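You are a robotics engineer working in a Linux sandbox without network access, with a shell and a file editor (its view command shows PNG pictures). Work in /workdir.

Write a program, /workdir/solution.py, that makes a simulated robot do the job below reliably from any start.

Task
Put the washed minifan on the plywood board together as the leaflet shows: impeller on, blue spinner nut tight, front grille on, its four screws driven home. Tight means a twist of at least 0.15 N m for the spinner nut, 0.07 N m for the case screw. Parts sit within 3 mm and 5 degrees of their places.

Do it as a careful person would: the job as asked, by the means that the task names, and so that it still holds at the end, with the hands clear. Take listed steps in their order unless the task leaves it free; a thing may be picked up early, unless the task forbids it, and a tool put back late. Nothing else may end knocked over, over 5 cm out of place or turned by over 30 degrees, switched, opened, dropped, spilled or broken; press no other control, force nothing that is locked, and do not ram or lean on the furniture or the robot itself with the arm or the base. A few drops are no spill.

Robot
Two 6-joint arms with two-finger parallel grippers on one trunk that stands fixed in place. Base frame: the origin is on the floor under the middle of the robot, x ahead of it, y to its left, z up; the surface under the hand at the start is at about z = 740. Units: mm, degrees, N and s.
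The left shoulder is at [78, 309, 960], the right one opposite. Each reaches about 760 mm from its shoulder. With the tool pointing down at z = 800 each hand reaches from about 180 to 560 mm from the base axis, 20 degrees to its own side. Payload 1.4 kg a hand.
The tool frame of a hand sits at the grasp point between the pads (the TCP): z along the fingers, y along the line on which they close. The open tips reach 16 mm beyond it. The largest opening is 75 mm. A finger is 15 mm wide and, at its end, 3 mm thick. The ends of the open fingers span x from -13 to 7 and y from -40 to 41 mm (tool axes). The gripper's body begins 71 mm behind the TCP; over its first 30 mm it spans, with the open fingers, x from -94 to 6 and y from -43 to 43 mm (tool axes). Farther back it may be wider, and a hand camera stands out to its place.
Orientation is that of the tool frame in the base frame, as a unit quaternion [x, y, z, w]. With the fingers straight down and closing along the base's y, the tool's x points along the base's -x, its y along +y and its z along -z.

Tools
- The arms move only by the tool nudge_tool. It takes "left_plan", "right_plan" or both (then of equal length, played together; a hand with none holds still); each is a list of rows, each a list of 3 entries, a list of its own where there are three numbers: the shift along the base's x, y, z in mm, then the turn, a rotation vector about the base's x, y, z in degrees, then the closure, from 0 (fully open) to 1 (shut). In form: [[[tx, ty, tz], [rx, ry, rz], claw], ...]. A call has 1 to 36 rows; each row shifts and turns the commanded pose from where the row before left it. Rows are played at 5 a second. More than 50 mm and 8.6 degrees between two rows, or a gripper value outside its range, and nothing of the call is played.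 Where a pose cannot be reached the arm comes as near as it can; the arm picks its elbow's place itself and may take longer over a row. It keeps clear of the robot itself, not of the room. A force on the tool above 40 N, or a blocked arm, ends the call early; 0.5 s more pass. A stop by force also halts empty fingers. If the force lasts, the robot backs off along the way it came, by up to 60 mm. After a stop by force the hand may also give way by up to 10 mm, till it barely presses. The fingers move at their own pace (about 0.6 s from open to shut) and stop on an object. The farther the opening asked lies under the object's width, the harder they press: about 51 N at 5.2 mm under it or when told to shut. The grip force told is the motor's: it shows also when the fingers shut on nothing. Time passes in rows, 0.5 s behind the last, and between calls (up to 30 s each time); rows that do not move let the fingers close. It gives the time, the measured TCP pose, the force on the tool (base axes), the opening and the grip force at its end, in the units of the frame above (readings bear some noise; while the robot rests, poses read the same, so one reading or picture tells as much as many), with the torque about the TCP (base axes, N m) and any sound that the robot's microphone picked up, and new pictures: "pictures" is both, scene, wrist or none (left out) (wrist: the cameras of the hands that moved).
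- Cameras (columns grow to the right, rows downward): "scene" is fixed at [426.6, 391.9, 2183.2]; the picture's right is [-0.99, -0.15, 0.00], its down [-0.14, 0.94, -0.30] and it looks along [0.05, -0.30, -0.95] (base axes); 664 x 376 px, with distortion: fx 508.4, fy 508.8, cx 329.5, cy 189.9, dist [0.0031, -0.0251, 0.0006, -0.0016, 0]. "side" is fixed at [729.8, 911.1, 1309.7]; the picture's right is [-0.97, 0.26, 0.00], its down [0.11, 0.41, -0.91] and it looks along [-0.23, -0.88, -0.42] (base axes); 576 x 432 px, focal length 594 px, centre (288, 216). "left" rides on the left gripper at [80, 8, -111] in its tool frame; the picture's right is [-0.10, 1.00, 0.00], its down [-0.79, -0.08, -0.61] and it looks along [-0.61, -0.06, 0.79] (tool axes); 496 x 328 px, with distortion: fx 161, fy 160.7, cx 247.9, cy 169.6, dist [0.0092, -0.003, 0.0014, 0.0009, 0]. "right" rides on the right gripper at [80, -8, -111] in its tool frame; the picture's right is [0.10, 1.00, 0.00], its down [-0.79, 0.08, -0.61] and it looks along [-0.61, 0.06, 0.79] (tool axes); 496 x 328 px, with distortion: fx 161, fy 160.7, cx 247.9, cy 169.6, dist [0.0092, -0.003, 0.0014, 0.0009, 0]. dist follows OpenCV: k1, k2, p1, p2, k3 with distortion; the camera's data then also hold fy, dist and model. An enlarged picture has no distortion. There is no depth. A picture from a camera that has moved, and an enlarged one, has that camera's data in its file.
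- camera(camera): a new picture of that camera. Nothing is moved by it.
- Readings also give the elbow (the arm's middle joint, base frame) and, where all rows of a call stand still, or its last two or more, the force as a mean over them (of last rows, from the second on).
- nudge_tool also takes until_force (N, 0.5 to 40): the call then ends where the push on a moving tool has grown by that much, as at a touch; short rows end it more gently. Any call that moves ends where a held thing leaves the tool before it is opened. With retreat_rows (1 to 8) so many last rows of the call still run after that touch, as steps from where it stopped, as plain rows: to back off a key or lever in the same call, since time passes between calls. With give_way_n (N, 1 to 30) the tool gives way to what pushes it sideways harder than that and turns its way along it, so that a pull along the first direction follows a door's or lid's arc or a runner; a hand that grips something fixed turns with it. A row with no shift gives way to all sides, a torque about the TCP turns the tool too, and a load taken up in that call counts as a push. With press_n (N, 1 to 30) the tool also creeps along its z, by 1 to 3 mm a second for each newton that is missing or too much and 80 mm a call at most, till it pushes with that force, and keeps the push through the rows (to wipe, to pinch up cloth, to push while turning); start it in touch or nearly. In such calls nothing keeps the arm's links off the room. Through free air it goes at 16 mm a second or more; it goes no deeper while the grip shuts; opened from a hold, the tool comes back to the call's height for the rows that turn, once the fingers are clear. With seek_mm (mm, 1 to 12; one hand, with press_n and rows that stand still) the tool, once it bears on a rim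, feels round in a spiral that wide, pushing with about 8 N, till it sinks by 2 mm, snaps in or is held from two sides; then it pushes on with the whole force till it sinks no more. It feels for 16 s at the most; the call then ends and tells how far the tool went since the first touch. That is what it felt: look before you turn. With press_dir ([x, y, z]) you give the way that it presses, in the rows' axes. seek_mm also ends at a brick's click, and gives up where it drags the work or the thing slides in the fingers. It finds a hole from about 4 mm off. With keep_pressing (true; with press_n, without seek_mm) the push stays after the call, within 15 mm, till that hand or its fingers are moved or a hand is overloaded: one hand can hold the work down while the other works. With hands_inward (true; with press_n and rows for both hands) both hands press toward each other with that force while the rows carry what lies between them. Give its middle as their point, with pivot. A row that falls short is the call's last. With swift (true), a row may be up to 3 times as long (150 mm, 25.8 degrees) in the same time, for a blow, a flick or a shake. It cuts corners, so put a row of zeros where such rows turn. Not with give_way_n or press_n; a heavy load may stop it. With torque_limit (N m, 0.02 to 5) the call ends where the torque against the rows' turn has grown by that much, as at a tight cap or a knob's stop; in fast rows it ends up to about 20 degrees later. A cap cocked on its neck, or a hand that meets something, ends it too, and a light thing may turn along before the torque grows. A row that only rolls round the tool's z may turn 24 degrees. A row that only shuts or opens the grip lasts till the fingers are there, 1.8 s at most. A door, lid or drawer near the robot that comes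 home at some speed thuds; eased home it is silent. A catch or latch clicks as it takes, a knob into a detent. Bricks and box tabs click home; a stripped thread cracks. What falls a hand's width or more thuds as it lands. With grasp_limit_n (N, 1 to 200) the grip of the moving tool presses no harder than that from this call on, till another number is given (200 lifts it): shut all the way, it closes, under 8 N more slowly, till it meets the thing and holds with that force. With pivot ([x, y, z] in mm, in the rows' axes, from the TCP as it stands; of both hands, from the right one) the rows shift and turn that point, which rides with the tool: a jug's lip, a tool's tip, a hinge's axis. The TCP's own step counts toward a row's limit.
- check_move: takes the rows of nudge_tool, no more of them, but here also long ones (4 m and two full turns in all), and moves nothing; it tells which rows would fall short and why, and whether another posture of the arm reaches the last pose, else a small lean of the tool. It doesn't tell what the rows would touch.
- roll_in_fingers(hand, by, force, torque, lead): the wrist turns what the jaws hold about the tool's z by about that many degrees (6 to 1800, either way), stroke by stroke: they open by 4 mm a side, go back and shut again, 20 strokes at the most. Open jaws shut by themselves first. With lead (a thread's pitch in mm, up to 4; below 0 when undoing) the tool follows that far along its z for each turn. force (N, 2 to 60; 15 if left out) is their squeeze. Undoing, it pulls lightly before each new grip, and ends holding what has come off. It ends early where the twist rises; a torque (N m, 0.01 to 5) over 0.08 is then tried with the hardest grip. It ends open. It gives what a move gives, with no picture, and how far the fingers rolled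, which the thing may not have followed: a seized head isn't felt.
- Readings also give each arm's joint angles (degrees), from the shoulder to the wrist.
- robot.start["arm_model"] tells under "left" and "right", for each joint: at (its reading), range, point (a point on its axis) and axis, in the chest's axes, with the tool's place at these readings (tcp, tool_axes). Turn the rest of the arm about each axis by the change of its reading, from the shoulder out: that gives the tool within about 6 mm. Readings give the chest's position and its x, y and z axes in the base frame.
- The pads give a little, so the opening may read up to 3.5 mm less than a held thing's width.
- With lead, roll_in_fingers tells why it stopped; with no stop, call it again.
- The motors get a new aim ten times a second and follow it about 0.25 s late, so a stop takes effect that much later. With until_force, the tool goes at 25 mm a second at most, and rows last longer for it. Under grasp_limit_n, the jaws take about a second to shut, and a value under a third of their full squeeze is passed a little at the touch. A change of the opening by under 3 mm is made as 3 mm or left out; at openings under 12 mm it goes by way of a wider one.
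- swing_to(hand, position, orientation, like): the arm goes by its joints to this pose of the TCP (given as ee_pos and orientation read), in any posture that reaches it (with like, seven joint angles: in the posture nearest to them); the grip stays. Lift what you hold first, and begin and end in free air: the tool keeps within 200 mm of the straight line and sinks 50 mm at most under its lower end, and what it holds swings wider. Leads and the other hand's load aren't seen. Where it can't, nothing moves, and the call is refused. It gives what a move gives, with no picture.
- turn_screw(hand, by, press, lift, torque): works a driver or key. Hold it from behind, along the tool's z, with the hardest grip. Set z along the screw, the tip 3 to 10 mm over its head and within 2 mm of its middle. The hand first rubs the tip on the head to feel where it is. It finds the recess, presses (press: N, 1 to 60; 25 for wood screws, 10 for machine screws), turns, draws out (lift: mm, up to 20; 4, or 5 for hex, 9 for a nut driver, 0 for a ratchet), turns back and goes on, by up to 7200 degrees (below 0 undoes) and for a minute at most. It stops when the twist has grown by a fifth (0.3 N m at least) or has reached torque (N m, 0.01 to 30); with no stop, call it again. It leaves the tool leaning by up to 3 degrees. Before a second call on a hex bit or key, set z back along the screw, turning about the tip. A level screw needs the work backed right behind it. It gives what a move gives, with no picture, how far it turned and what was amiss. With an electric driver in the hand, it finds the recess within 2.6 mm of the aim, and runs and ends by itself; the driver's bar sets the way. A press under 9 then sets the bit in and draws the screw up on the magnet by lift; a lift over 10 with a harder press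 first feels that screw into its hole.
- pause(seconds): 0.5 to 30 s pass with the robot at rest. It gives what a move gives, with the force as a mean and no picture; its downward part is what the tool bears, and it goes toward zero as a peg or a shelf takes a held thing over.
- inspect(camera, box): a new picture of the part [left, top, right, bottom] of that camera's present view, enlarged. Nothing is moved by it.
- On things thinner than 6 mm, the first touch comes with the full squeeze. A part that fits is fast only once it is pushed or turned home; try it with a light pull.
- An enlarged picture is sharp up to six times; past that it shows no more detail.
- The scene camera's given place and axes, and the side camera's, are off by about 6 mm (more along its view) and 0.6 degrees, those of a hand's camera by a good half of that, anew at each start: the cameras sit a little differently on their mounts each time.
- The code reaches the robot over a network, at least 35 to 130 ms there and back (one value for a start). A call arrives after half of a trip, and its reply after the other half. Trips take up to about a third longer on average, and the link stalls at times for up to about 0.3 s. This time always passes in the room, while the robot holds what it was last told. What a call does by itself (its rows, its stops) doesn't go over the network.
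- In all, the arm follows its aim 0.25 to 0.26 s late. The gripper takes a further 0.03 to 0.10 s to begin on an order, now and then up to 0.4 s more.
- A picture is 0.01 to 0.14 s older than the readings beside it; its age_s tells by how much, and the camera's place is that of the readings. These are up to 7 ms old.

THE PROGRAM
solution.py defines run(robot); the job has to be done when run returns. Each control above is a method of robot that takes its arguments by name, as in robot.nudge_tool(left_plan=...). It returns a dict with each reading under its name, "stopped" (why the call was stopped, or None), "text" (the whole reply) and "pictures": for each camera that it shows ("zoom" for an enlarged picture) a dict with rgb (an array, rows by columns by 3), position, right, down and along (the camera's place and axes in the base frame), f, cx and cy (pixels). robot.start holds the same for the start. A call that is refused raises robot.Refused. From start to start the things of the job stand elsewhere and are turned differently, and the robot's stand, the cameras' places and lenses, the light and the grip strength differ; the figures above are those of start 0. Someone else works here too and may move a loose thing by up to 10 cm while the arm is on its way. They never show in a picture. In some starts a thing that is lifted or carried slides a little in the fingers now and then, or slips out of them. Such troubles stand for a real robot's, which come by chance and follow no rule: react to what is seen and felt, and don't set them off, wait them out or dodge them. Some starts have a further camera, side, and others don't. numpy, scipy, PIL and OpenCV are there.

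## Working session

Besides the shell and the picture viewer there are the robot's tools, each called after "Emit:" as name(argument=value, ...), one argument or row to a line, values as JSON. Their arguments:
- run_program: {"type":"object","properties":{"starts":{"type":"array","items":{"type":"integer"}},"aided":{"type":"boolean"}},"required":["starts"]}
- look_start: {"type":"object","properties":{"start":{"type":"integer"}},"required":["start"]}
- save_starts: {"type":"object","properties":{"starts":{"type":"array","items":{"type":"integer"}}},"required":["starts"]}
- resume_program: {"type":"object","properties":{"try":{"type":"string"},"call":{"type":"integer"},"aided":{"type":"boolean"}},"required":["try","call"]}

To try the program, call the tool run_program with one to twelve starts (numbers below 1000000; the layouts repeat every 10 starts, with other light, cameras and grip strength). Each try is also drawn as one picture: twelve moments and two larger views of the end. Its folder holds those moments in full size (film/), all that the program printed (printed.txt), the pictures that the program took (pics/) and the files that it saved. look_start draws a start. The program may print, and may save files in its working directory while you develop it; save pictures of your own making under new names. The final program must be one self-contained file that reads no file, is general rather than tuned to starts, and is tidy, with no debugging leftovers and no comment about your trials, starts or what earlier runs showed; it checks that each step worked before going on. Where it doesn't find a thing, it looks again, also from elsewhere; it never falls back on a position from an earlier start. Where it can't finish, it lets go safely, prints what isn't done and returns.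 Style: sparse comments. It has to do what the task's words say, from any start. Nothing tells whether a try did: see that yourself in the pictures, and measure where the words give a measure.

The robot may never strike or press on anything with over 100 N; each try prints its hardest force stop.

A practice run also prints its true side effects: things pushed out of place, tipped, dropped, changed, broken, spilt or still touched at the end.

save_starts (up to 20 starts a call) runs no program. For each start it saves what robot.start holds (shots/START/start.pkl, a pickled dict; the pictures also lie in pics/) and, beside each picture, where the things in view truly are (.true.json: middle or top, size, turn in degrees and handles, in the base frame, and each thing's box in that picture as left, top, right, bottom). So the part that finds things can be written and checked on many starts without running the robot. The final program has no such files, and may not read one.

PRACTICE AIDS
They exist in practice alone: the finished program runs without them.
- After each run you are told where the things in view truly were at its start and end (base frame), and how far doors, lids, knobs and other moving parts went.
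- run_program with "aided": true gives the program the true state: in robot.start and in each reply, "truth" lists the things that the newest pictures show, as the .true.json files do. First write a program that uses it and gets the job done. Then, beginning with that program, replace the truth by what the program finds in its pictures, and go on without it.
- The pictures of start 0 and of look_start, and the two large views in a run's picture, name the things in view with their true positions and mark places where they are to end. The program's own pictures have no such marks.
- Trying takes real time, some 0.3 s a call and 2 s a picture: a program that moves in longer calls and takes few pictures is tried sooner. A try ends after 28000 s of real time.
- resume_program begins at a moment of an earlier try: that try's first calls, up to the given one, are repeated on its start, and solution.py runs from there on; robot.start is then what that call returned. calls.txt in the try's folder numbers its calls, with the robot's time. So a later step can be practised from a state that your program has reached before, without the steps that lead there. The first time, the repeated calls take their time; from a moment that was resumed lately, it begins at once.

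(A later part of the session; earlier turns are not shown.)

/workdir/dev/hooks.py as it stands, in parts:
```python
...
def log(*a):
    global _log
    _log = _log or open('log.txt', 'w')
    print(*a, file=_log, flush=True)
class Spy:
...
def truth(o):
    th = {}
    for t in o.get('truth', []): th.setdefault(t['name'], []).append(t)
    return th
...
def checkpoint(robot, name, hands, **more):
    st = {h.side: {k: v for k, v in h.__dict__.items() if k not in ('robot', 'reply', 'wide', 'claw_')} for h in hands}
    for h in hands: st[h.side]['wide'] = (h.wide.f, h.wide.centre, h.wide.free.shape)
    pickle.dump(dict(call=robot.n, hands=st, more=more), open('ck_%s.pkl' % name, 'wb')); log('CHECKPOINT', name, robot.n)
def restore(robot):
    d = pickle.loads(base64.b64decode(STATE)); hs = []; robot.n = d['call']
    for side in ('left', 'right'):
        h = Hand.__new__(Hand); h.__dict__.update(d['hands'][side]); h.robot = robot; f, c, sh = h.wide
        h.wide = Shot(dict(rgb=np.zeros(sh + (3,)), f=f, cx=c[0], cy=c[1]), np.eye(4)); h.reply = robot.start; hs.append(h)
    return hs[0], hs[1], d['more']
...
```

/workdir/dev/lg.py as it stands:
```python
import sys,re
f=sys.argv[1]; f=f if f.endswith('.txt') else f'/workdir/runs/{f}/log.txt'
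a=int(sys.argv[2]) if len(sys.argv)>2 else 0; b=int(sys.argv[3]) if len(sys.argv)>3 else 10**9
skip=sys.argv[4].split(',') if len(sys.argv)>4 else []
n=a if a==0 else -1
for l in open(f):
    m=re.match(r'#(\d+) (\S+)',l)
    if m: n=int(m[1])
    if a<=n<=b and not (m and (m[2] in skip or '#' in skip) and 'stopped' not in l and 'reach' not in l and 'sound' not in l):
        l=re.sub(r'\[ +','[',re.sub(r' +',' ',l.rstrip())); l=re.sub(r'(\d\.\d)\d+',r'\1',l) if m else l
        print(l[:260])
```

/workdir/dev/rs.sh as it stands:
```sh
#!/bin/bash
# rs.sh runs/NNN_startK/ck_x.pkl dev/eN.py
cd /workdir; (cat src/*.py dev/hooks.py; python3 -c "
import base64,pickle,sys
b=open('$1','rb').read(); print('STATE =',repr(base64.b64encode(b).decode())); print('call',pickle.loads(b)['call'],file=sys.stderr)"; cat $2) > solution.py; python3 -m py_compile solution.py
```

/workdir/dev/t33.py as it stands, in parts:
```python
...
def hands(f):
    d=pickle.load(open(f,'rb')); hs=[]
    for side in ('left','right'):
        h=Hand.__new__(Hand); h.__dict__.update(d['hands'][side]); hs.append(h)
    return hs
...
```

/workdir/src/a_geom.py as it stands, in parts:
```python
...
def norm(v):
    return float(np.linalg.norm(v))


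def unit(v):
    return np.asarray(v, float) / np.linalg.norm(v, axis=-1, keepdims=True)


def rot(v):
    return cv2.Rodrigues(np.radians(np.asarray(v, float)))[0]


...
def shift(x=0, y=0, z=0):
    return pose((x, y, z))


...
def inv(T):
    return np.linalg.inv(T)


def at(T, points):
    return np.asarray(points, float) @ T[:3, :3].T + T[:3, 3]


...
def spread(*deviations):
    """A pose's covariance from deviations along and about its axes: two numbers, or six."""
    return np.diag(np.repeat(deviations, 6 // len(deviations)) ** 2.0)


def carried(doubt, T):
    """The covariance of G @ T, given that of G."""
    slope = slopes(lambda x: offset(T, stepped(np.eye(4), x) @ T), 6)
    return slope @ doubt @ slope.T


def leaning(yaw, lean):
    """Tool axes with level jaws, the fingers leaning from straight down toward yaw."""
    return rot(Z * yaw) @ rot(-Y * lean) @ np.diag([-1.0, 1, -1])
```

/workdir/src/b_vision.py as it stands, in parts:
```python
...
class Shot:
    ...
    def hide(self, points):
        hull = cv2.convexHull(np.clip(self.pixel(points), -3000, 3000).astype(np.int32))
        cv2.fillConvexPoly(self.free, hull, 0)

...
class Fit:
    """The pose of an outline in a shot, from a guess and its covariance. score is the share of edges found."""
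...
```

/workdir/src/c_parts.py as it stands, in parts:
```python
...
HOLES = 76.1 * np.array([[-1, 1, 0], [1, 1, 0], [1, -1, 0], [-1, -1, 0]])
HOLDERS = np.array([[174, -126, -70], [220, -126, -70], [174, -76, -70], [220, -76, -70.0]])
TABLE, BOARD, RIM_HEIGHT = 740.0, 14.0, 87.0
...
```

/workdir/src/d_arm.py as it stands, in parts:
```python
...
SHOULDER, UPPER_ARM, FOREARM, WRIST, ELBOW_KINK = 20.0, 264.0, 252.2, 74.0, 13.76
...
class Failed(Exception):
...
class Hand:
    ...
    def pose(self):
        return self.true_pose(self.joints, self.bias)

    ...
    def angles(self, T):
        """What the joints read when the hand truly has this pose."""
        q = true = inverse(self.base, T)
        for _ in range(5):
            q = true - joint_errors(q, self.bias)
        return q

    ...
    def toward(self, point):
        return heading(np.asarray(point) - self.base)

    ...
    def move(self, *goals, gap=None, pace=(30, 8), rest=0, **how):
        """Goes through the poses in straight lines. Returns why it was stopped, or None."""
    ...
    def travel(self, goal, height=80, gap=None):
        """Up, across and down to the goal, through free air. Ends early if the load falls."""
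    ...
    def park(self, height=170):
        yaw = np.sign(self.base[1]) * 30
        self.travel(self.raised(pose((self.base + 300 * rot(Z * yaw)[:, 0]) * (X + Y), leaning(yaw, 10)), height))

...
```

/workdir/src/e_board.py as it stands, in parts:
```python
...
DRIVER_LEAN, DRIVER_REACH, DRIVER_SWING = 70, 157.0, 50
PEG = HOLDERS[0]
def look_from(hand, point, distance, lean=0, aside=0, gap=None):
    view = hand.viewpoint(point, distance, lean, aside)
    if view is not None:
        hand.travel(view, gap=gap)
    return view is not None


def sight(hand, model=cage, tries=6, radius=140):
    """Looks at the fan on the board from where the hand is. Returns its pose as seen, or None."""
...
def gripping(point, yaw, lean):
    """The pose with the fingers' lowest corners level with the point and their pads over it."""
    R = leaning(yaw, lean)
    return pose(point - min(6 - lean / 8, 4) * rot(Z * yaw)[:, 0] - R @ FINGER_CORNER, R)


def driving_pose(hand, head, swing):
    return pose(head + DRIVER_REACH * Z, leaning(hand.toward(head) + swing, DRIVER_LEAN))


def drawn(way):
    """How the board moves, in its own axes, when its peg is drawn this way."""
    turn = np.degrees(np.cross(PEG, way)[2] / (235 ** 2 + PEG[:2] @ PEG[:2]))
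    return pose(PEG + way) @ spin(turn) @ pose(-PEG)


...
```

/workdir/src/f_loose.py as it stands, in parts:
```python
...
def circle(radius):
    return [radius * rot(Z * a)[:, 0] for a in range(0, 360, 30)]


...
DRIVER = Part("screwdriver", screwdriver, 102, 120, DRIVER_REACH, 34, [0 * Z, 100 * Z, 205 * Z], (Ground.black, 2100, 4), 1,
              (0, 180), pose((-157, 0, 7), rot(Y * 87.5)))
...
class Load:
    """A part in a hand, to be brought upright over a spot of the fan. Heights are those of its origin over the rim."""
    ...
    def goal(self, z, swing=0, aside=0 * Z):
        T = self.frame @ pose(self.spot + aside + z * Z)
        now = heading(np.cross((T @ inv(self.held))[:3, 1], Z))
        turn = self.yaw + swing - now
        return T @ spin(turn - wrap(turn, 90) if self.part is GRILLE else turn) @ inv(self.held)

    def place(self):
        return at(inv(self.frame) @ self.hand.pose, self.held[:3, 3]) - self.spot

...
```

```bash
cd /workdir; cat > src/i_drive.py <<'E'


# ---------------------------------------------------------------- driving

LOOSE, SEATED, RECESS, PUSH, SCREW_TWIST = 14.2, 11.5, 2.5, 8, 0.15
SWINGS = np.linspace(DRIVER_SWING, -DRIVER_SWING, 9)


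def sight_tip(eye, hole, tip):
    """From where the eye is: its ray, the screw's head and the driver's pose, in the board's frame."""
    seen = sight(eye, grille)
    frame = eye.board if seen is None else seen
    shot = eye.shot(at(frame, hole + 65 * Z), 60)
    point = Fit(shot, driver_tip, frame @ tip, carried(spread(4, 4, 3, 2, 2, 0.1), shift(z=-DRIVER_REACH)), 18)
    shot.hide(at(point.pose, [p + z * Z for p in circle(3.5) for z in (2, 40)]))
    top = Fit(shot, head_on_ear, frame @ pose(hole + LOOSE * Z), spread(1.5, 1.5, 2, 0.5, 0.5, 0.1), 6)
    if min(top.score, point.score) < 0.5:
        return None
    top, point, camera = (inv(frame) @ T for T in (top.pose, point.pose, shot.camera))
    return unit(point[:3, 3] - camera[:3, 3]), top[:3, 3], point


def crossing(rays, points):
    across = [np.eye(3) - np.outer(ray, ray) for ray in rays]
    return np.linalg.solve(sum(across), sum(P @ p for P, p in zip(across, points)))


def watch_tip(load, eye, sides):
    """The way from the screw's head to the tip and the driver's axis, as the other hand sees them from two sides."""
    tip, sights = inv(load.frame) @ load.hand.pose @ load.held, []
    for side in sides:
        for aside in (30, 22, 38, 12):
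            if look_from(eye, at(eye.board, load.spot + 40 * Z), 400, 30, side * aside):
                found = sight_tip(eye, load.spot, tip)
                if found:
                    sights.append(found)
                    break
        else:
            raise Failed("the screwdriver's tip is not to be seen")
    rays, tops, tips = zip(*sights)
    axis = unit(np.cross(*(np.cross(ray, T[:3, 2]) for ray, T in zip(rays, tips))))
    return crossing(rays, [T[:3, 3] - top for T, top in zip(tips, tops)]), axis * np.sign(axis[2]), crossing(rays, tops) - load.spot


def aim_driver(load, way, axis):
    tip = inv(load.frame) @ load.hand.pose @ load.held
    tilt = rot(np.degrees(np.cross(tip[:3, 2], axis)))
    load.held = inv(load.hand.pose) @ load.frame @ pose(load.spot + LOOSE * Z + way, tilt @ tip[:3, :3])
E
cat > dev/e21.py <<'E'
def screw_truth(robot,p):
    th=truth(robot.last); ts=[t for t in th.get('case screw',[]) if norm((np.array(t['centre'])-p)[:2])<25]
    return [(t['centre'],t['yaw'],t['tilt']) for t in ts],[(t['centre'],t['yaw'],t['tilt'],t['foot_top_z']) for t in th.get('cross screwdriver',[])]
def run(robot):
    robot=Spy(robot); L,R,more=restore(robot); h=R; held=more['held']
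    for hole in HOLES[[0,3,2]]:
        load=Load(R,DRIVER,held,hole); P=at(R.board,hole); z=LOOSE-RECESS
        h.travel(load.goal(LOOSE+20,50),-RIM_HEIGHT); h.move(load.goal(LOOSE+12,50),pace=(4,4),rest=1)
        for k in range(2):
            way,axis,top=watch_tip(load,L,(1,-1)); log('AIR way',way,'axis',axis[:2]*57.3,'top',top,'place',load.place()-LOOSE*Z,screw_truth(robot,P))
            aim_driver(load,way,axis)
            for up in (9,6,3):
                h.aim=h.reading; h.move(load.goal(LOOSE+up,50),pace=(3,3)); log('   place',load.place()-LOOSE*Z)
            s=sight_tip(L,hole,inv(load.frame)@h.pose@load.held)
            if s: d=s[2][:3,3]-s[1]-load.place()+LOOSE*Z; log('residual',d-s[0]*(s[0]@d))
            h.aim=h.reading; h.move(load.goal(z-2,50),pace=(2,2),rest=1)
            way,axis,top=watch_tip(load,L,(-1,1)); log('DOWN way',way,'axis',axis[:2]*57.3,'top',top,'place',load.place()-LOOSE*Z,screw_truth(robot,P))
            if norm(way[:2])<1.5 and way[2]<-.5: break
            h.move(load.goal(LOOSE+12,50),pace=(4,4),rest=1)
        held=load.held
        if hole[1]<0 and hole[0]>0: break
        h.move(load.goal(LOOSE+20,50),pace=(4,4)); L.park()
    L.park(); checkpoint(robot,'in',(L,R),home=more['home'],held=load.held)
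E
dev/rs.sh runs/025_start1/ck_driver.pkl dev/e21.py
```

```text
call 381
```

Emit:
resume_program(
  try="025_start1",
  call=381,
  aided=true,
)

```text
start 1: the program ran to its end; ended at 752 s after 162 calls; force stops 0; side effects: wf driver is still touched; picture: runs/028_start1/film.png
truly, at the start (base frame, mm): fan impeller middle [491.0, -222.0, 769.0], turned -138.0 degrees; front grille middle [784.0, 140.0, 773.0], turned -138.0 degrees; spinner nut middle [580.0, 155.0, 763.0], turned 47.0 degrees; case screw middle [417.0, -87.0, 773.0], turned -138.0 degrees; case screw middle [384.0, -49.0, 773.0], turned -138.0 degrees; case screw middle [384.0, -117.0, 773.0], turned -138.0 degrees; case screw middle [350.0, -79.0, 773.0], turned -138.0 degrees; cross screwdriver middle [355.0, -243.0, 769.0], turned -48.0 degrees; motor cage middle [603.0, -33.0, 797.0], turned -138.0 degrees; perfume box middle [146.0, -462.0, 758.0], turned -141.0 degrees; fan board middle [598.0, -26.0, 780.0], turned -138.0 degrees
truly, at the end (base frame, mm): fan impeller middle [518.0, -43.0, 815.0], turned -118.0 degrees; front grille middle [518.0, -44.0, 854.0], turned -138.0 degrees; spinner nut middle [518.0, -43.0, 839.0], turned 64.0 degrees; case screw middle [625.0, -48.0, 846.0], turned -145.0 degrees; case screw middle [523.0, 64.0, 846.0], turned -54.0 degrees; case screw middle [516.0, -152.0, 848.0], turned -165.0 degrees; case screw middle [411.0, -38.0, 846.0], turned -138.0 degrees; cross screwdriver middle [409.0, -42.0, 967.0], turned -88.0 degrees; motor cage middle [524.0, -50.0, 797.0], turned -138.0 degrees; fan board middle [517.0, -43.0, 780.0], turned -138.0 degrees
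```

```bash
cd /workdir; python3 dev/lg.py 028_start1 0 9999 travel | grep -v _grille | cut -c1-260
```

```text
#383 settle t573.3 r at [-61.1 75.1 189.4] err [3.0 0.6 5.6] [0.3 -1.2 0.1] F [-0.8 -0.3 0.2] M [0.0, -0.0, 0.0] gap 32.5 56.6
#384 settle t574.1 r at [-55.4 71.2 173.4] err [-4.3 -0.3 -9.2] [-0.7 2.4 0.1 ] F [0.5 0.8 -1.2] M [-0.0, 0.0, -0.0] gap 32.5 56.9
#385 settle t575.2 r at [-61.7 76.2 190.4] err [4.3 0.2 6.5] [0.5 -1.5 0.0] F [-0.4 -0.3 -0.7] M [0.0, -0.0, 0.0] gap 32.5 56.9
#386 settle t576.0 r at [-56.0 71.2 181.2 ] err [-2.8 -0.0 -2.2] [-0.5 1.1 -0.1 ] F [2.9 0.2 -2.5] M [0.0, 0.0, 0.0] gap 32.5 57.1
#387 settle t576.9 r at [-58.8 72.2 185.0] err [1.7 0.8 0.5] [0.2 -0.4 -0.0] F [2.4 0.1 -1.7] M [0.0, 0.0, 0.0] gap 32.5 56.9
#388 run t578.1 r at [-60.7 73.9 180.0] err [1.3 0.1 1.7] [0.2 -0.6 0.0] F [1.1 0.3 -0.3] M [0.0, 0.0, -0.0] gap 32.5 57.0
 f002_driver_tip score 0.85 n 63 off [-7.76 4.04 -1.49 1.07 1.44 -0. ] 0.2s
 f003_head_on_ear score 0.61 n 80 off [-1. -0.75 0.37 0.13 0.12 0. ] 0.1s
 f005_driver_tip score 0.71 n 58 off [-9.11 3.65 0.07 0.42 1.71 0. ] 0.2s
 f006_head_on_ear score 0.75 n 80 off [1.45 0.54 1.72 0.13 -0.02 0. ] 0.1s
AIR way [15.23 -2.89 8.27] axis [-0.89 -0.3 ] top [0.86 -2.16 16.9 ] place [6.58 -5.31 11.11] ([([625.0, -48.0, 846.0], -145.0, 0)], [([612.0, -59.0, 964.0], -107.0, 86, [861.0, 1067.0])])
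#397 run t590.5 r at [-68.5 74.4 179.8] err [1.2 -0.2 0.3] [-0.1 -0.2 -0.2 ] F [-2.1 -1.4 -1.1] M [0.0, -0.0, 0.0] gap 32.5 57.2
 place [4.63 -2.58 8.1 ]
#398 run t591.4 r at [-66.8 71.6 175.2] err [-1.1 0.2 -2.3] [0.0 0.2 0.0] F [5.5 1. -0.2] M [0.0, 0.0, 0.0] gap 32.5 56.7
 place [6.96 -6.73 3.54]
#399 run t592.4 r at [-72.1 77.5 176.1 ] err [0.1 -0.5 1.8] [-0.0 -0.1 -0.0] F [-0.9 -0.8 -2. ] M [-0.0, 0.0, 0.0] gap 32.5 56.9
 place [1.1 0.27 4.38]
 f008_driver_tip score 0.72 n 61 off [-4.53 -1.95 1.16 -0.87 0.77 0. ] 0.2s
 f009_head_on_ear score 0.79 n 80 off [0.61 0.71 1.43 0.1 -0. 0. ] 0.1s
residual [1.63 0.8 1.61]
#402 run t595.0 r at [-74.8 78.4 167.2] err [0.0 0.4 0.5] [0.0 0.2 0.0] F [-0.3 -0.7 -1.4] M [-0.0, 0.0, -0.0] gap 32.5 56.6
 f011_driver_tip score 0.61 n 68 off [-5. -3.5 2.61 -1.17 1.29 0. ] 0.2s
 f012_head_on_ear score 0.69 n 56 off [-0.07 0.79 1.23 0.02 0.02 0. ] 0.1s
 f014_driver_tip score 0.47 n 75 off [2.29 7.25 -1.44 1.21 -0.19 0. ] 0.2s
 f015_head_on_ear score 0.66 n 40 off [-0.97 -0.15 2.01 0.11 0.1 -0. ] 0.1s
 f017_driver_tip score 0.52 n 67 off [6.17 -8.4 3.64 -2.06 -0.95 -0. ] 0.2s
 f018_head_on_ear score 0.61 n 80 off [-1.39 -0.19 1.44 0.11 0.09 0. ] 0.1s
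DOWN way [-1.18 -5.63 6. ] axis [-0.04 1.12] top [-0.51 -1.18 16.75] place [-0.95 0.17 -4.44] ([([625.0, -48.0, 846.0], -145.0, 0)], [([625.0, -49.0, 968.0], -84.0, 87, [865.0, 1071.0])])
#415 run t606.2 r at [-69.0 74.3 177.5] err [0.3 0.7 -3.1] [-0.1 0.5 0.0] F [2.1 1.2 -1.8] M [-0.0, 0.0, 0.0] gap 32.5 57.1
 f020_driver_tip score 0.88 n 62 off [2.41 -1.73 2.52 -0.4 -0.35 -0. ] 0.2s
 f021_head_on_ear score 0.58 n 80 off [-1.11 -0.09 1.81 0.03 0.05 0. ] 0.1s
 f023_driver_tip score 0.65 n 63 off [-0.98 1.26 0.12 -0.09 0.16 0. ] 0.2s
 f024_head_on_ear score 0.78 n 80 off [0.22 0.87 1.71 0.12 -0.02 0. ] 0.1s
AIR way [6.55 -6.92 7.26] axis [-0.52 0.57] top [-0.18 -0.85 16.96] place [5.99 -4.09 5.85] ([([625.0, -48.0, 846.0], -145.0, 0)], [([617.0, -52.0, 960.0], -114.0, 86, [857.0, 1063.0])])
#424 run t614.3 r at [-67.6 75.3 180.9] err [0.2 -0.1 3.3] [0.0 -0.3 -0.0] F [-1. 0.1 -0.6] M [-0.0, 0.0, 0.0] gap 32.5 57.1
 place [5.73 -3.84 10.61]
#425 run t615.3 r at [-67.3 74.3 172.8] err [-0.2 -0.1 -2.8] [-0.0 -0.0 0.0] F [2.8 0.6 0.2] M [-0.0, -0.0, -0.0] gap 32.5 56.7
 place [6.86 -5.23 2.51]
#426 run t616.2 r at [-69.7 75.9 175.6] err [0.5 0.2 2.6] [0.0 -0.5 0.0] F [-3.6 -1.3 -1.2] M [-0.0, -0.0, -0.0] gap 32.5 57.0
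 place [3.1 -2.79 5.29]
 f026_driver_tip score 0.64 n 63 off [-1.13 -3.6 1.37 -0.72 0.67 -0. ] 0.4s
 f027_head_on_ear score 0.73 n 80 off [0.04 0.9 1.63 0.08 0.01 0. ] 0.1s
residual [-1.31 1.09 1.04]
#429 run t618.8 r at [-73.4 78.6 168.2 ] err [-0.8 0.2 2.2] [0.4 0.1 0.1] F [-1.6 -0.6 -0.2] M [-0.0, -0.0, 0.0] gap 32.5 57.5
 f029_driver_tip score 0.54 n 76 off [-2.73 -3.34 -2.18 -1.11 1.51 -0. ] 0.3s
 f030_head_on_ear score 0.36 n 75 off [-1.81 -1.55 -4.46 0.01 -0.02 0. ] 0.1s
 f032_driver_tip score 0.58 n 69 off [-1.62 -5.99 1.84 -1.43 0.56 -0. ] 0.2s
 f033_head_on_ear score 0.70 n 53 off [-1. 0.95 1.42 0.02 0.03 0. ] 0.1s
 f035_driver_tip score 0.81 n 67 off [0.41 -4.82 3.05 -1.02 -0.29 0. ] 0.2s
 f036_head_on_ear score 0.64 n 59 off [-1.08 0.14 1.79 0.03 -0.04 0. ] 0.1s
DOWN way [-0.72 0.79 -0.18] axis [0.56 0.09] top [-1.05 0.16 16.09] place [0.18 -2.17 -2.12] ([([625.0, -48.0, 846.0], -145.0, 0)], [([625.0, -53.0, 956.0], -106.0, 87, [853.0, 1058.0])])
#442 run t629.7 r at [-68.1 75.8 179.5] err [-0.3 0.2 0.5] [0.4 0.4 0.4] F [-0.1 -0.8 -0.7] M [0.0, 0.0, 0.0] gap 32.5 57.3
#443 run t630.8 r at [-64.9 74.4 182.9] err [-0.5 -0.1 -2.2] [0.3 0.8 0.3] F [1.2 0.2 -2.3] M [-0.0, 0.0, -0.0] gap 32.5 56.9
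#446 run t640.8 r at [-74.5 -72.2 183.6] err [0.1 -0.3 0.9] [0.1 -0.2 -0.2 ] F [2.8 1.9 0.3] M [-0.0, 0.0, 0.0] gap 32.5 57.3
 f038_driver_tip score 0.95 n 58 off [-1.09 -2.34 1.69 -0.59 0.05 0. ] 0.2s
 f039_head_on_ear score 0.63 n 80 off [-1.23 0.01 1.68 0.01 0.04 0. ] 0.1s
 f041_driver_tip score 0.82 n 61 off [-1.33 -4.68 0.12 -0.66 0.7 -0. ] 0.4s
 f042_head_on_ear score 0.74 n 80 off [-0.97 1.12 1.15 0.07 -0.03 0. ] 0.1s
AIR way [-1.5 3.72 11.59] axis [0.32 -0.23] top [-1.07 -0.01 16.21] place [-0.19 -0.03 13.27] ([([523.0, 64.0, 846.0], -54.0, 0)], [([525.0, 58.0, 967.0], -79.0, 87, [864.0, 1070.0])])
#455 run t652.3 r at [-74.0 -75.1 181.4] err [0.2 -0.0 0.3] [-0.0 -0.1 -0.1] F [-5.8 -1.4 -3.7] M [-0.0, 0.0, -0.0] gap 32.5 57.4
 place [-0.27 0.43 9.45]
#456 run t653.5 r at [-73.6 -75.0 177.2] err [0.0 -0.4 -0.8] [-0.0 -0.0 -0.0] F [6.9 2.4 0.7] M [-0.0, 0.0, -0.0] gap 32.5 57.0
 place [0.42 0.33 5.23]
#457 run t654.3 r at [-73.4 -75.2 175.0] err [-0.1 -0.3 -0.1] [-0.1 0.0 -0.2] F [2.8 0.4 0.6] M [-0.0, 0.0, -0.0] gap 32.5 57.3
 place [0.73 0.2 3.03]
 f044_driver_tip score 0.80 n 71 off [-1.03 -1.92 1.69 -0.17 0.12 -0. ] 0.3s
 f045_head_on_ear score 0.76 n 73 off [-0.61 1.11 0.77 -0.04 -0.02 0. ] 0.1s
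residual [-0.02 0.96 0.93]
#460 run t656.7 r at [-74.8 -75.6 171.0] err [-0.3 0.8 3.8] [0.1 0.1 0.2] F [2. -0.5 3.3] M [-0.2, 0.0, -0.0] gap 32.5 56.8
 f047_driver_tip score 0.67 n 79 off [-1.74 -1.47 1.92 -0.18 0. 0. ] 0.2s
 f048_head_on_ear score 0.67 n 50 off [-0.31 1.1 1.16 -0.02 -0.04 0. ] 0.1s
 f050_driver_tip score 0.77 n 69 off [0.45 -1.48 2.05 -0.42 -0.02 -0. ] 0.2s
 f051_head_on_ear score 0.65 n 54 off [-1.64 -0.4 1.32 -0.03 -0.04 0. ] 0.1s
DOWN way [-0.35 0.21 0. ] axis [0.12 0.02] top [-0.5 -1.06 17.07] place [-0.81 -0.76 -0.95] ([([523.0, 64.0, 846.0], -54.0, 0)], [([523.0, 60.0, 955.0], -87.0, 87, [853.0, 1058.0])])
#469 run t665.4 r at [-74.9 -75.7 185.3] err [0.0 1.0 1.3] [0.0 -0.2 0.2] F [-1.5 -0.4 -1.5] M [-0.0, 0.0, 0.0] gap 32.5 57.0
 f053_driver_tip score 0.94 n 58 off [-0.62 -1.34 1.92 -0.37 0.04 0. ] 0.2s
 f054_head_on_ear score 0.68 n 80 off [-0.95 0.27 1.33 0.01 0.01 0. ] 0.1s
 f056_driver_tip score 0.77 n 60 off [-3.23 -3.23 0.81 -0.65 1.01 -0. ] 0.2s
 f057_head_on_ear score 0.75 n 80 off [-0.44 1.13 1.23 0.06 -0.06 0. ] 0.1s
AIR way [-1.4 1.46 14.13] axis [0.16 -0.19] top [-0.51 0.06 16.17] place [-1.69 -0.05 13.28] ([([523.0, 64.0, 846.0], -54.0, 0)], [([524.0, 60.0, 970.0], -81.0, 87, [867.0, 1073.0])])
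#478 run t673.4 r at [-73.8 -75.7 179.0] err [0.2 -0.7 -0.9 ] [0. 0.2 0.1] F [2.4 0.8 0.6] M [0.0, 0.0, 0.0] gap 32.5 57.6
 place [0.57 0.62 7.85]
#479 run t674.2 r at [-73.9 -77.2 177.0] err [-0.4 0.3 -0.0] [0.1 0.1 0.2 ] F [3. 0.8 0.6] M [0.0, 0.0, -0.0] gap 32.5 56.8
 place [0.02 -1.18 5.82]
#480 run t675.2 r at [-74.4 -76.9 174.5] err [-0.3 0.5 0.6] [0.0 0.2 0.1] F [0.3 -1. -0.1] M [0.0, 0.0, 0.0] gap 32.5 56.8
 place [-0. -0.63 3.4 ]
 f059_driver_tip score 0.69 n 77 off [-0.26 -0.5 1. -0.05 -0.17 -0. ] 0.2s
 f060_head_on_ear score 0.76 n 58 off [-0.3 1.05 0.94 -0.02 -0.02 0. ] 0.1s
residual [0.16 -0.24 -0.21]
#483 run t677.9 r at [-73.6 -76.6 170.6] err [-0.0 -0.2 3.8] [0.3 -0.3 0. ] F [3. 0.2 4.8] M [-0.2, 0.0, 0.0] gap 32.5 56.9
 f062_driver_tip score 0.65 n 79 off [-1.06 -0.77 1.35 -0.25 0.15 -0. ] 0.2s
 f063_head_on_ear score 0.69 n 49 off [-0.51 0.96 1.07 -0.01 -0. 0. ] 0.1s
 f065_driver_tip score 0.81 n 69 off [0.15 -0.46 1.43 -0.22 0.17 -0. ] 0.2s
 f066_head_on_ear score 0.65 n 50 off [-1.16 0.01 1.06 -0.01 -0.05 0. ] 0.1s
DOWN way [-0.23 0.13 -0.12] axis [0.52 -0.25] top [-0.59 -0.25 16.12] place [-0.94 -0.11 -0.48] ([([523.0, 64.0, 846.0], -54.0, 0)], [([522.0, 60.0, 955.0], -80.0, 87, [852.0, 1058.0])])
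#492 run t686.5 r at [-74.3 -76.6 184.3] err [0.5 0.2 0.9] [0.0 -0.3 -0.0] F [-2.3 -1.4 -1.5] M [-0.0, 0.0, 0.0] gap 32.5 57.1
#493 run t687.7 r at [-73.8 -76.7 192.8] err [0.3 -0.0 1.3] [0.1 -0.3 -0.2 ] F [4.2 1.2 -0.2] M [0.0, 0.0, 0.0] gap 32.5 56.8
#496 run t698.0 r at [78.7 -76.4 182.4] err [-0.3 -0.5 -0.8] [-0.4 -0.0 -0.1] F [0.3 0.5 -1. ] M [-0.0, -0.0, -0.0] gap 32.5 57.1
 f068_driver_tip score 0.75 n 62 off [1.27 -1.43 -0.82 0. 0.22 -0. ] 0.2s
 f069_head_on_ear score 0.75 n 80 off [-0.88 0.72 1.68 0.05 0.06 0. ] 0.1s
 f071_driver_tip score 0.69 n 62 off [-1.57 1.18 -0.34 0.03 -0.18 -0. ] 0.2s
 f072_head_on_ear score 0.72 n 80 off [-0.15 1.4 1.43 0.01 -0.02 0. ] 0.1s
AIR way [2.29 -2.29 12.14] axis [-0.36 -0.6 ] top [-0.56 0.38 16.54] place [1.31 1.19 11.22] ([([411.0, -39.0, 846.0], -138.0, 0)], [([407.0, -41.0, 967.0], -83.0, 86, [864.0, 1071.0])])
#505 run t710.5 r at [77.4 -72.6 180.0] err [-0.0 0.0 0.7] [0.1 -0.0 -0.1] F [-0.1 -0.2 0.2] M [0.0, 0.0, -0.0] gap 32.5 57.3
 place [-0.44 -0.36 9.84]
#506 run t711.5 r at [77.1 -72.2 175.5 ] err [0.4 0.0 -0.7] [0.3 -0.0 -0. ] F [-1.7 0.4 -1.1] M [-0.0, 0.0, -0.0] gap 32.5 57.2
 place [-0.89 -0.28 5.29]
#507 run t712.4 r at [76.6 -72.5 173.1 ] err [0.5 0.5 -0.0] [-0.0 0.0 0.1] F [2.4 -0.4 -0.1] M [0.0, 0.0, -0.0] gap 32.5 57.4
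 place [-0.43 0.03 2.87]
 f074_driver_tip score 0.75 n 75 off [-0.72 -1.38 1.58 0.33 0.13 0. ] 0.2s
 f075_head_on_ear score 0.65 n 59 off [-0.07 1.29 1.15 -0.03 0. 0. ] 0.1s
residual [-0.29 0.39 0.23]
#510 run t714.8 r at [77.5 -73.8 169.8] err [-0.9 0.8 4.1] [0.3 0.1 0.1] F [0.9 -1.1 4.9] M [-0.3, 0.0, -0.0] gap 32.5 56.6
 f077_driver_tip score 0.70 n 80 off [-1.98 -2.66 2.16 0.19 0.04 -0. ] 0.2s
 f078_head_on_ear score 0.61 n 49 off [-0.38 1.48 1.4 -0.01 0.01 0. ] 0.1s
 f080_driver_tip score 0.68 n 82 off [-2.12 -3.6 0.95 -0.29 0.34 -0. ] 0.2s
 f081_head_on_ear score 0.68 n 49 off [-0.7 0.78 1.61 0. -0.01 0. ] 0.1s
DOWN way [-0.01 0.07 -0.19] axis [-0.12 0.27] top [-0.62 0.8 16.09] place [-0.24 -2.41 -0.32] ([([411.0, -39.0, 846.0], -138.0, 0)], [([411.0, -43.0, 955.0], -86.0, 87, [852.0, 1058.0])])
#519 run t724.1 r at [77.6 -73.0 181.6] err [-0.5 0.2 -0.5] [0.1 0.1 0.1] F [-1.2 1.2 -2.1] M [0.0, 0.0, 0.0] gap 32.5 57.1
 f083_driver_tip score 0.77 n 61 off [-1.97 -4.08 -0.03 -0.89 0.55 -0. ] 0.2s
 f084_head_on_ear score 0.73 n 80 off [-1.05 0.63 1.63 0.03 0.04 0. ] 0.1s
 f086_driver_tip score 0.74 n 61 off [-3.34 -2.71 0.88 0.13 0.84 -0. ] 0.2s
 f087_head_on_ear score 0.73 n 80 off [-0.43 1.54 1.55 0.05 -0.01 0. ] 0.1s
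AIR way [0.95 1.22 11.48] axis [-0.5 0.13] top [-0.8 0.47 16.48] place [0.28 -0.92 11.42] ([([411.0, -39.0, 846.0], -138.0, 0)], [([411.0, -44.0, 967.0], -88.0, 86, [864.0, 1070.0])])
#528 run t732.4 r at [78.2 -74.3 179.6] err [0.0 -0.3 0.5] [-0.2 -0.1 0.1] F [3.8 -0.6 -0.4] M [-0.0, 0.0, 0.0] gap 32.5 57.1
 place [0.35 1.06 9.51]
#529 run t733.5 r at [77.9 -74.2 176.3] err [0.3 -0.2 0.2] [-0.1 0.0 -0.0] F [-2.8 0.3 -1.5] M [-0.0, 0.0, -0.0] gap 32.5 56.8
 place [0.29 0.57 6.22]
#530 run t734.5 r at [77.7 -74.3 172.4] err [0.4 -0.0 -0.8] [0.0 -0.1 -0.3] F [2.6 -0.1 0.5] M [-0.0, 0.0, 0.0] gap 32.5 56.9
 place [-0.71 0.43 2.32]
 f089_driver_tip score 0.70 n 77 off [-0.3 -0.43 0.96 0.24 -0.2 0. ] 0.2s
 f090_head_on_ear score 0.63 n 53 off [-0.32 1.48 1.31 -0.02 0.03 0. ] 0.1s
residual [0.33 -0.79 -0.56]
#533 run t737.0 r at [77.8 -74.9 169.5] err [0.0 0.3 3.7] [0.3 0.0 -0.1] F [0.7 -1.6 4.7] M [-0.2, 0.1, 0.0] gap 32.5 57.1
 f092_driver_tip score 0.68 n 78 off [-1.87 -1.99 1.42 -0.04 -0.05 0. ] 0.2s
 f093_head_on_ear score 0.60 n 47 off [-1.11 1.56 1.24 -0.02 -0.01 0. ] 0.1s
 f095_driver_tip score 0.69 n 82 off [-1.93 -2.9 0.38 -0.33 0.35 -0. ] 0.2s
 f096_head_on_ear score 0.64 n 49 off [-0.52 0.98 1.55 -0.01 0. 0. ] 0.1s
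DOWN way [0.1 -0.14 -0.03] axis [0.12 -0.07] top [-0.98 1.73 15.03] place [-0.84 -1.05 -0.62] ([([411.0, -38.0, 846.0], -138.0, 0)], [([410.0, -42.0, 955.0], -81.0, 87, [852.0, 1058.0])])
#542 run t746.2 r at [78.5 -75.1 181.5] err [-0.6 0.0 -0.5] [0.3 0.3 0.0] F [1. 0.4 -1.3] M [0.0, 0.0, 0.0] gap 32.5 57.1
CHECKPOINT in 543
```

```bash
cd /workdir; grep "^#217 " runs/025_start1/log.txt | cut -c150-; cat > dev/t34.py <<'E'
exec(open('/workdir/dev/t33.py').read().split("if __name__")[0])
def way_for(left,right,bend):
    def room(way):
        heads = at(right.board @ drawn(way), HOLES + 30 * Z)
        poses = [driving_pose(right, head, swing) for head in heads for swing in (-DRIVER_SWING, DRIVER_SWING)]
        b=min(right.angles(T)[2]-ELBOW_KINK for T in poses)-bend+3
        poses += [gripping(head + 30 * Z, right.toward(head), 42) for head in heads]
        knobs = at(left.board @ drawn(way), [[-250, 0, -20], [0, 0, 60]])
        return min(b,*map(right.room, poses), *(left.room(pose(p, leaning(left.toward(p), 42))) for p in knobs))
    ways = sorted((np.array([x, -y, 0.0]) for x in range(0, 181, 10) for y in range(0, 101, 10)), key=norm)
    return next((way for way in ways if room(way) > 3), None)
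import re
for k in range(10):
    f=f'runs/025_start{k}/ck_ready.pkl'; L,R=hands(f); home=pickle.load(open(f,'rb'))['more']['home']; now=R.board
    bends=[min(R.angles(driving_pose(R,h,s))[2]-ELBOW_KINK for s in(-50,50)) for h in at(now,HOLES+30*Z)]
    L.board=R.board=home; ws=[way_for(L,R,b) for b in (11,25,32)]
    print(k,'bends now',np.round(bends),'ways',*ws,'peg',at(home@drawn(ws[2]),PEG)[:2].round(),'holder',at(home@drawn(ws[2]),HOLDERS[1])[:2].round(), 'fan',(home@drawn(ws[2]))[:2,3].round())
E
python3 dev/t34.py
```

```text
row 4 (left hand): the torque grew by the amount asked; the commanded pose is now the measured one stopped in row 4 (left hand): the torque grew by the amount asked; the commanded pose is now the measured one
0 bends now [34. 84. 96. 54.] ways [100. -30.   0.] [100. -30.   0.] [100. -30.   0.] peg [ 295. -109.] holder [ 262. -142.] fan [507. -76.]
1 bends now [12. 76. 87. 34.] ways [ 80. -40.   0.] [ 90. -50.   0.] [ 90. -70.   0.] peg [273. -56.] holder [238. -86.] fan [487. -35.]
2 bends now [ 1. 48. 92. 75.] ways [ 70. -70.   0.] [ 80. -80.   0.] [  70. -100.    0.] peg [ 379. -210.] holder [ 387. -256.] fan [475. -18.]
3 bends now [14. 62. 95. 70.] ways [ 140. -100.    0.] [ 150. -100.    0.] [180. -80.   0.] peg [ 366. -223.] holder [ 367. -269.] fan [492. -48.]
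4 bends now [ 1. 72. 84. 32.] ways [120. -50.   0.] [130. -70.   0.] [130. -90.   0.] peg [254. -39.] holder [222. -72.] fan [466.  -2.]
5 bends now [40. 88. 97. 57.] ways [110. -30.   0.] [110. -30.   0.] [110. -30.   0.] peg [ 289. -118.] holder [ 257. -150.] fan [501. -83.]
6 bends now [ 2. 61. 93. 60.] ways [ 90. -90.   0.] [120. -80.   0.] [ 120. -100.    0.] peg [ 316. -198.] holder [ 304. -242.] fan [484. -63.]
7 bends now [ 1. 59. 93. 65.] ways [ 60. -70.   0.] [100. -50.   0.] [ 80. -90.   0.] peg [ 324. -212.] holder [ 312. -256.] fan [491. -77.]
8 bends now [ 5. 76. 87. 33.] ways [ 90. -40.   0.] [ 90. -70.   0.] [110. -60.   0.] peg [267. -65.] holder [235. -98.] fan [478. -27.]
9 bends now [13. 62. 96. 70.] ways [  90. -100.    0.] [130. -80.   0.] [ 130. -100.    0.] peg [ 351. -248.] holder [ 343. -293.] fan [503. -96.]
```

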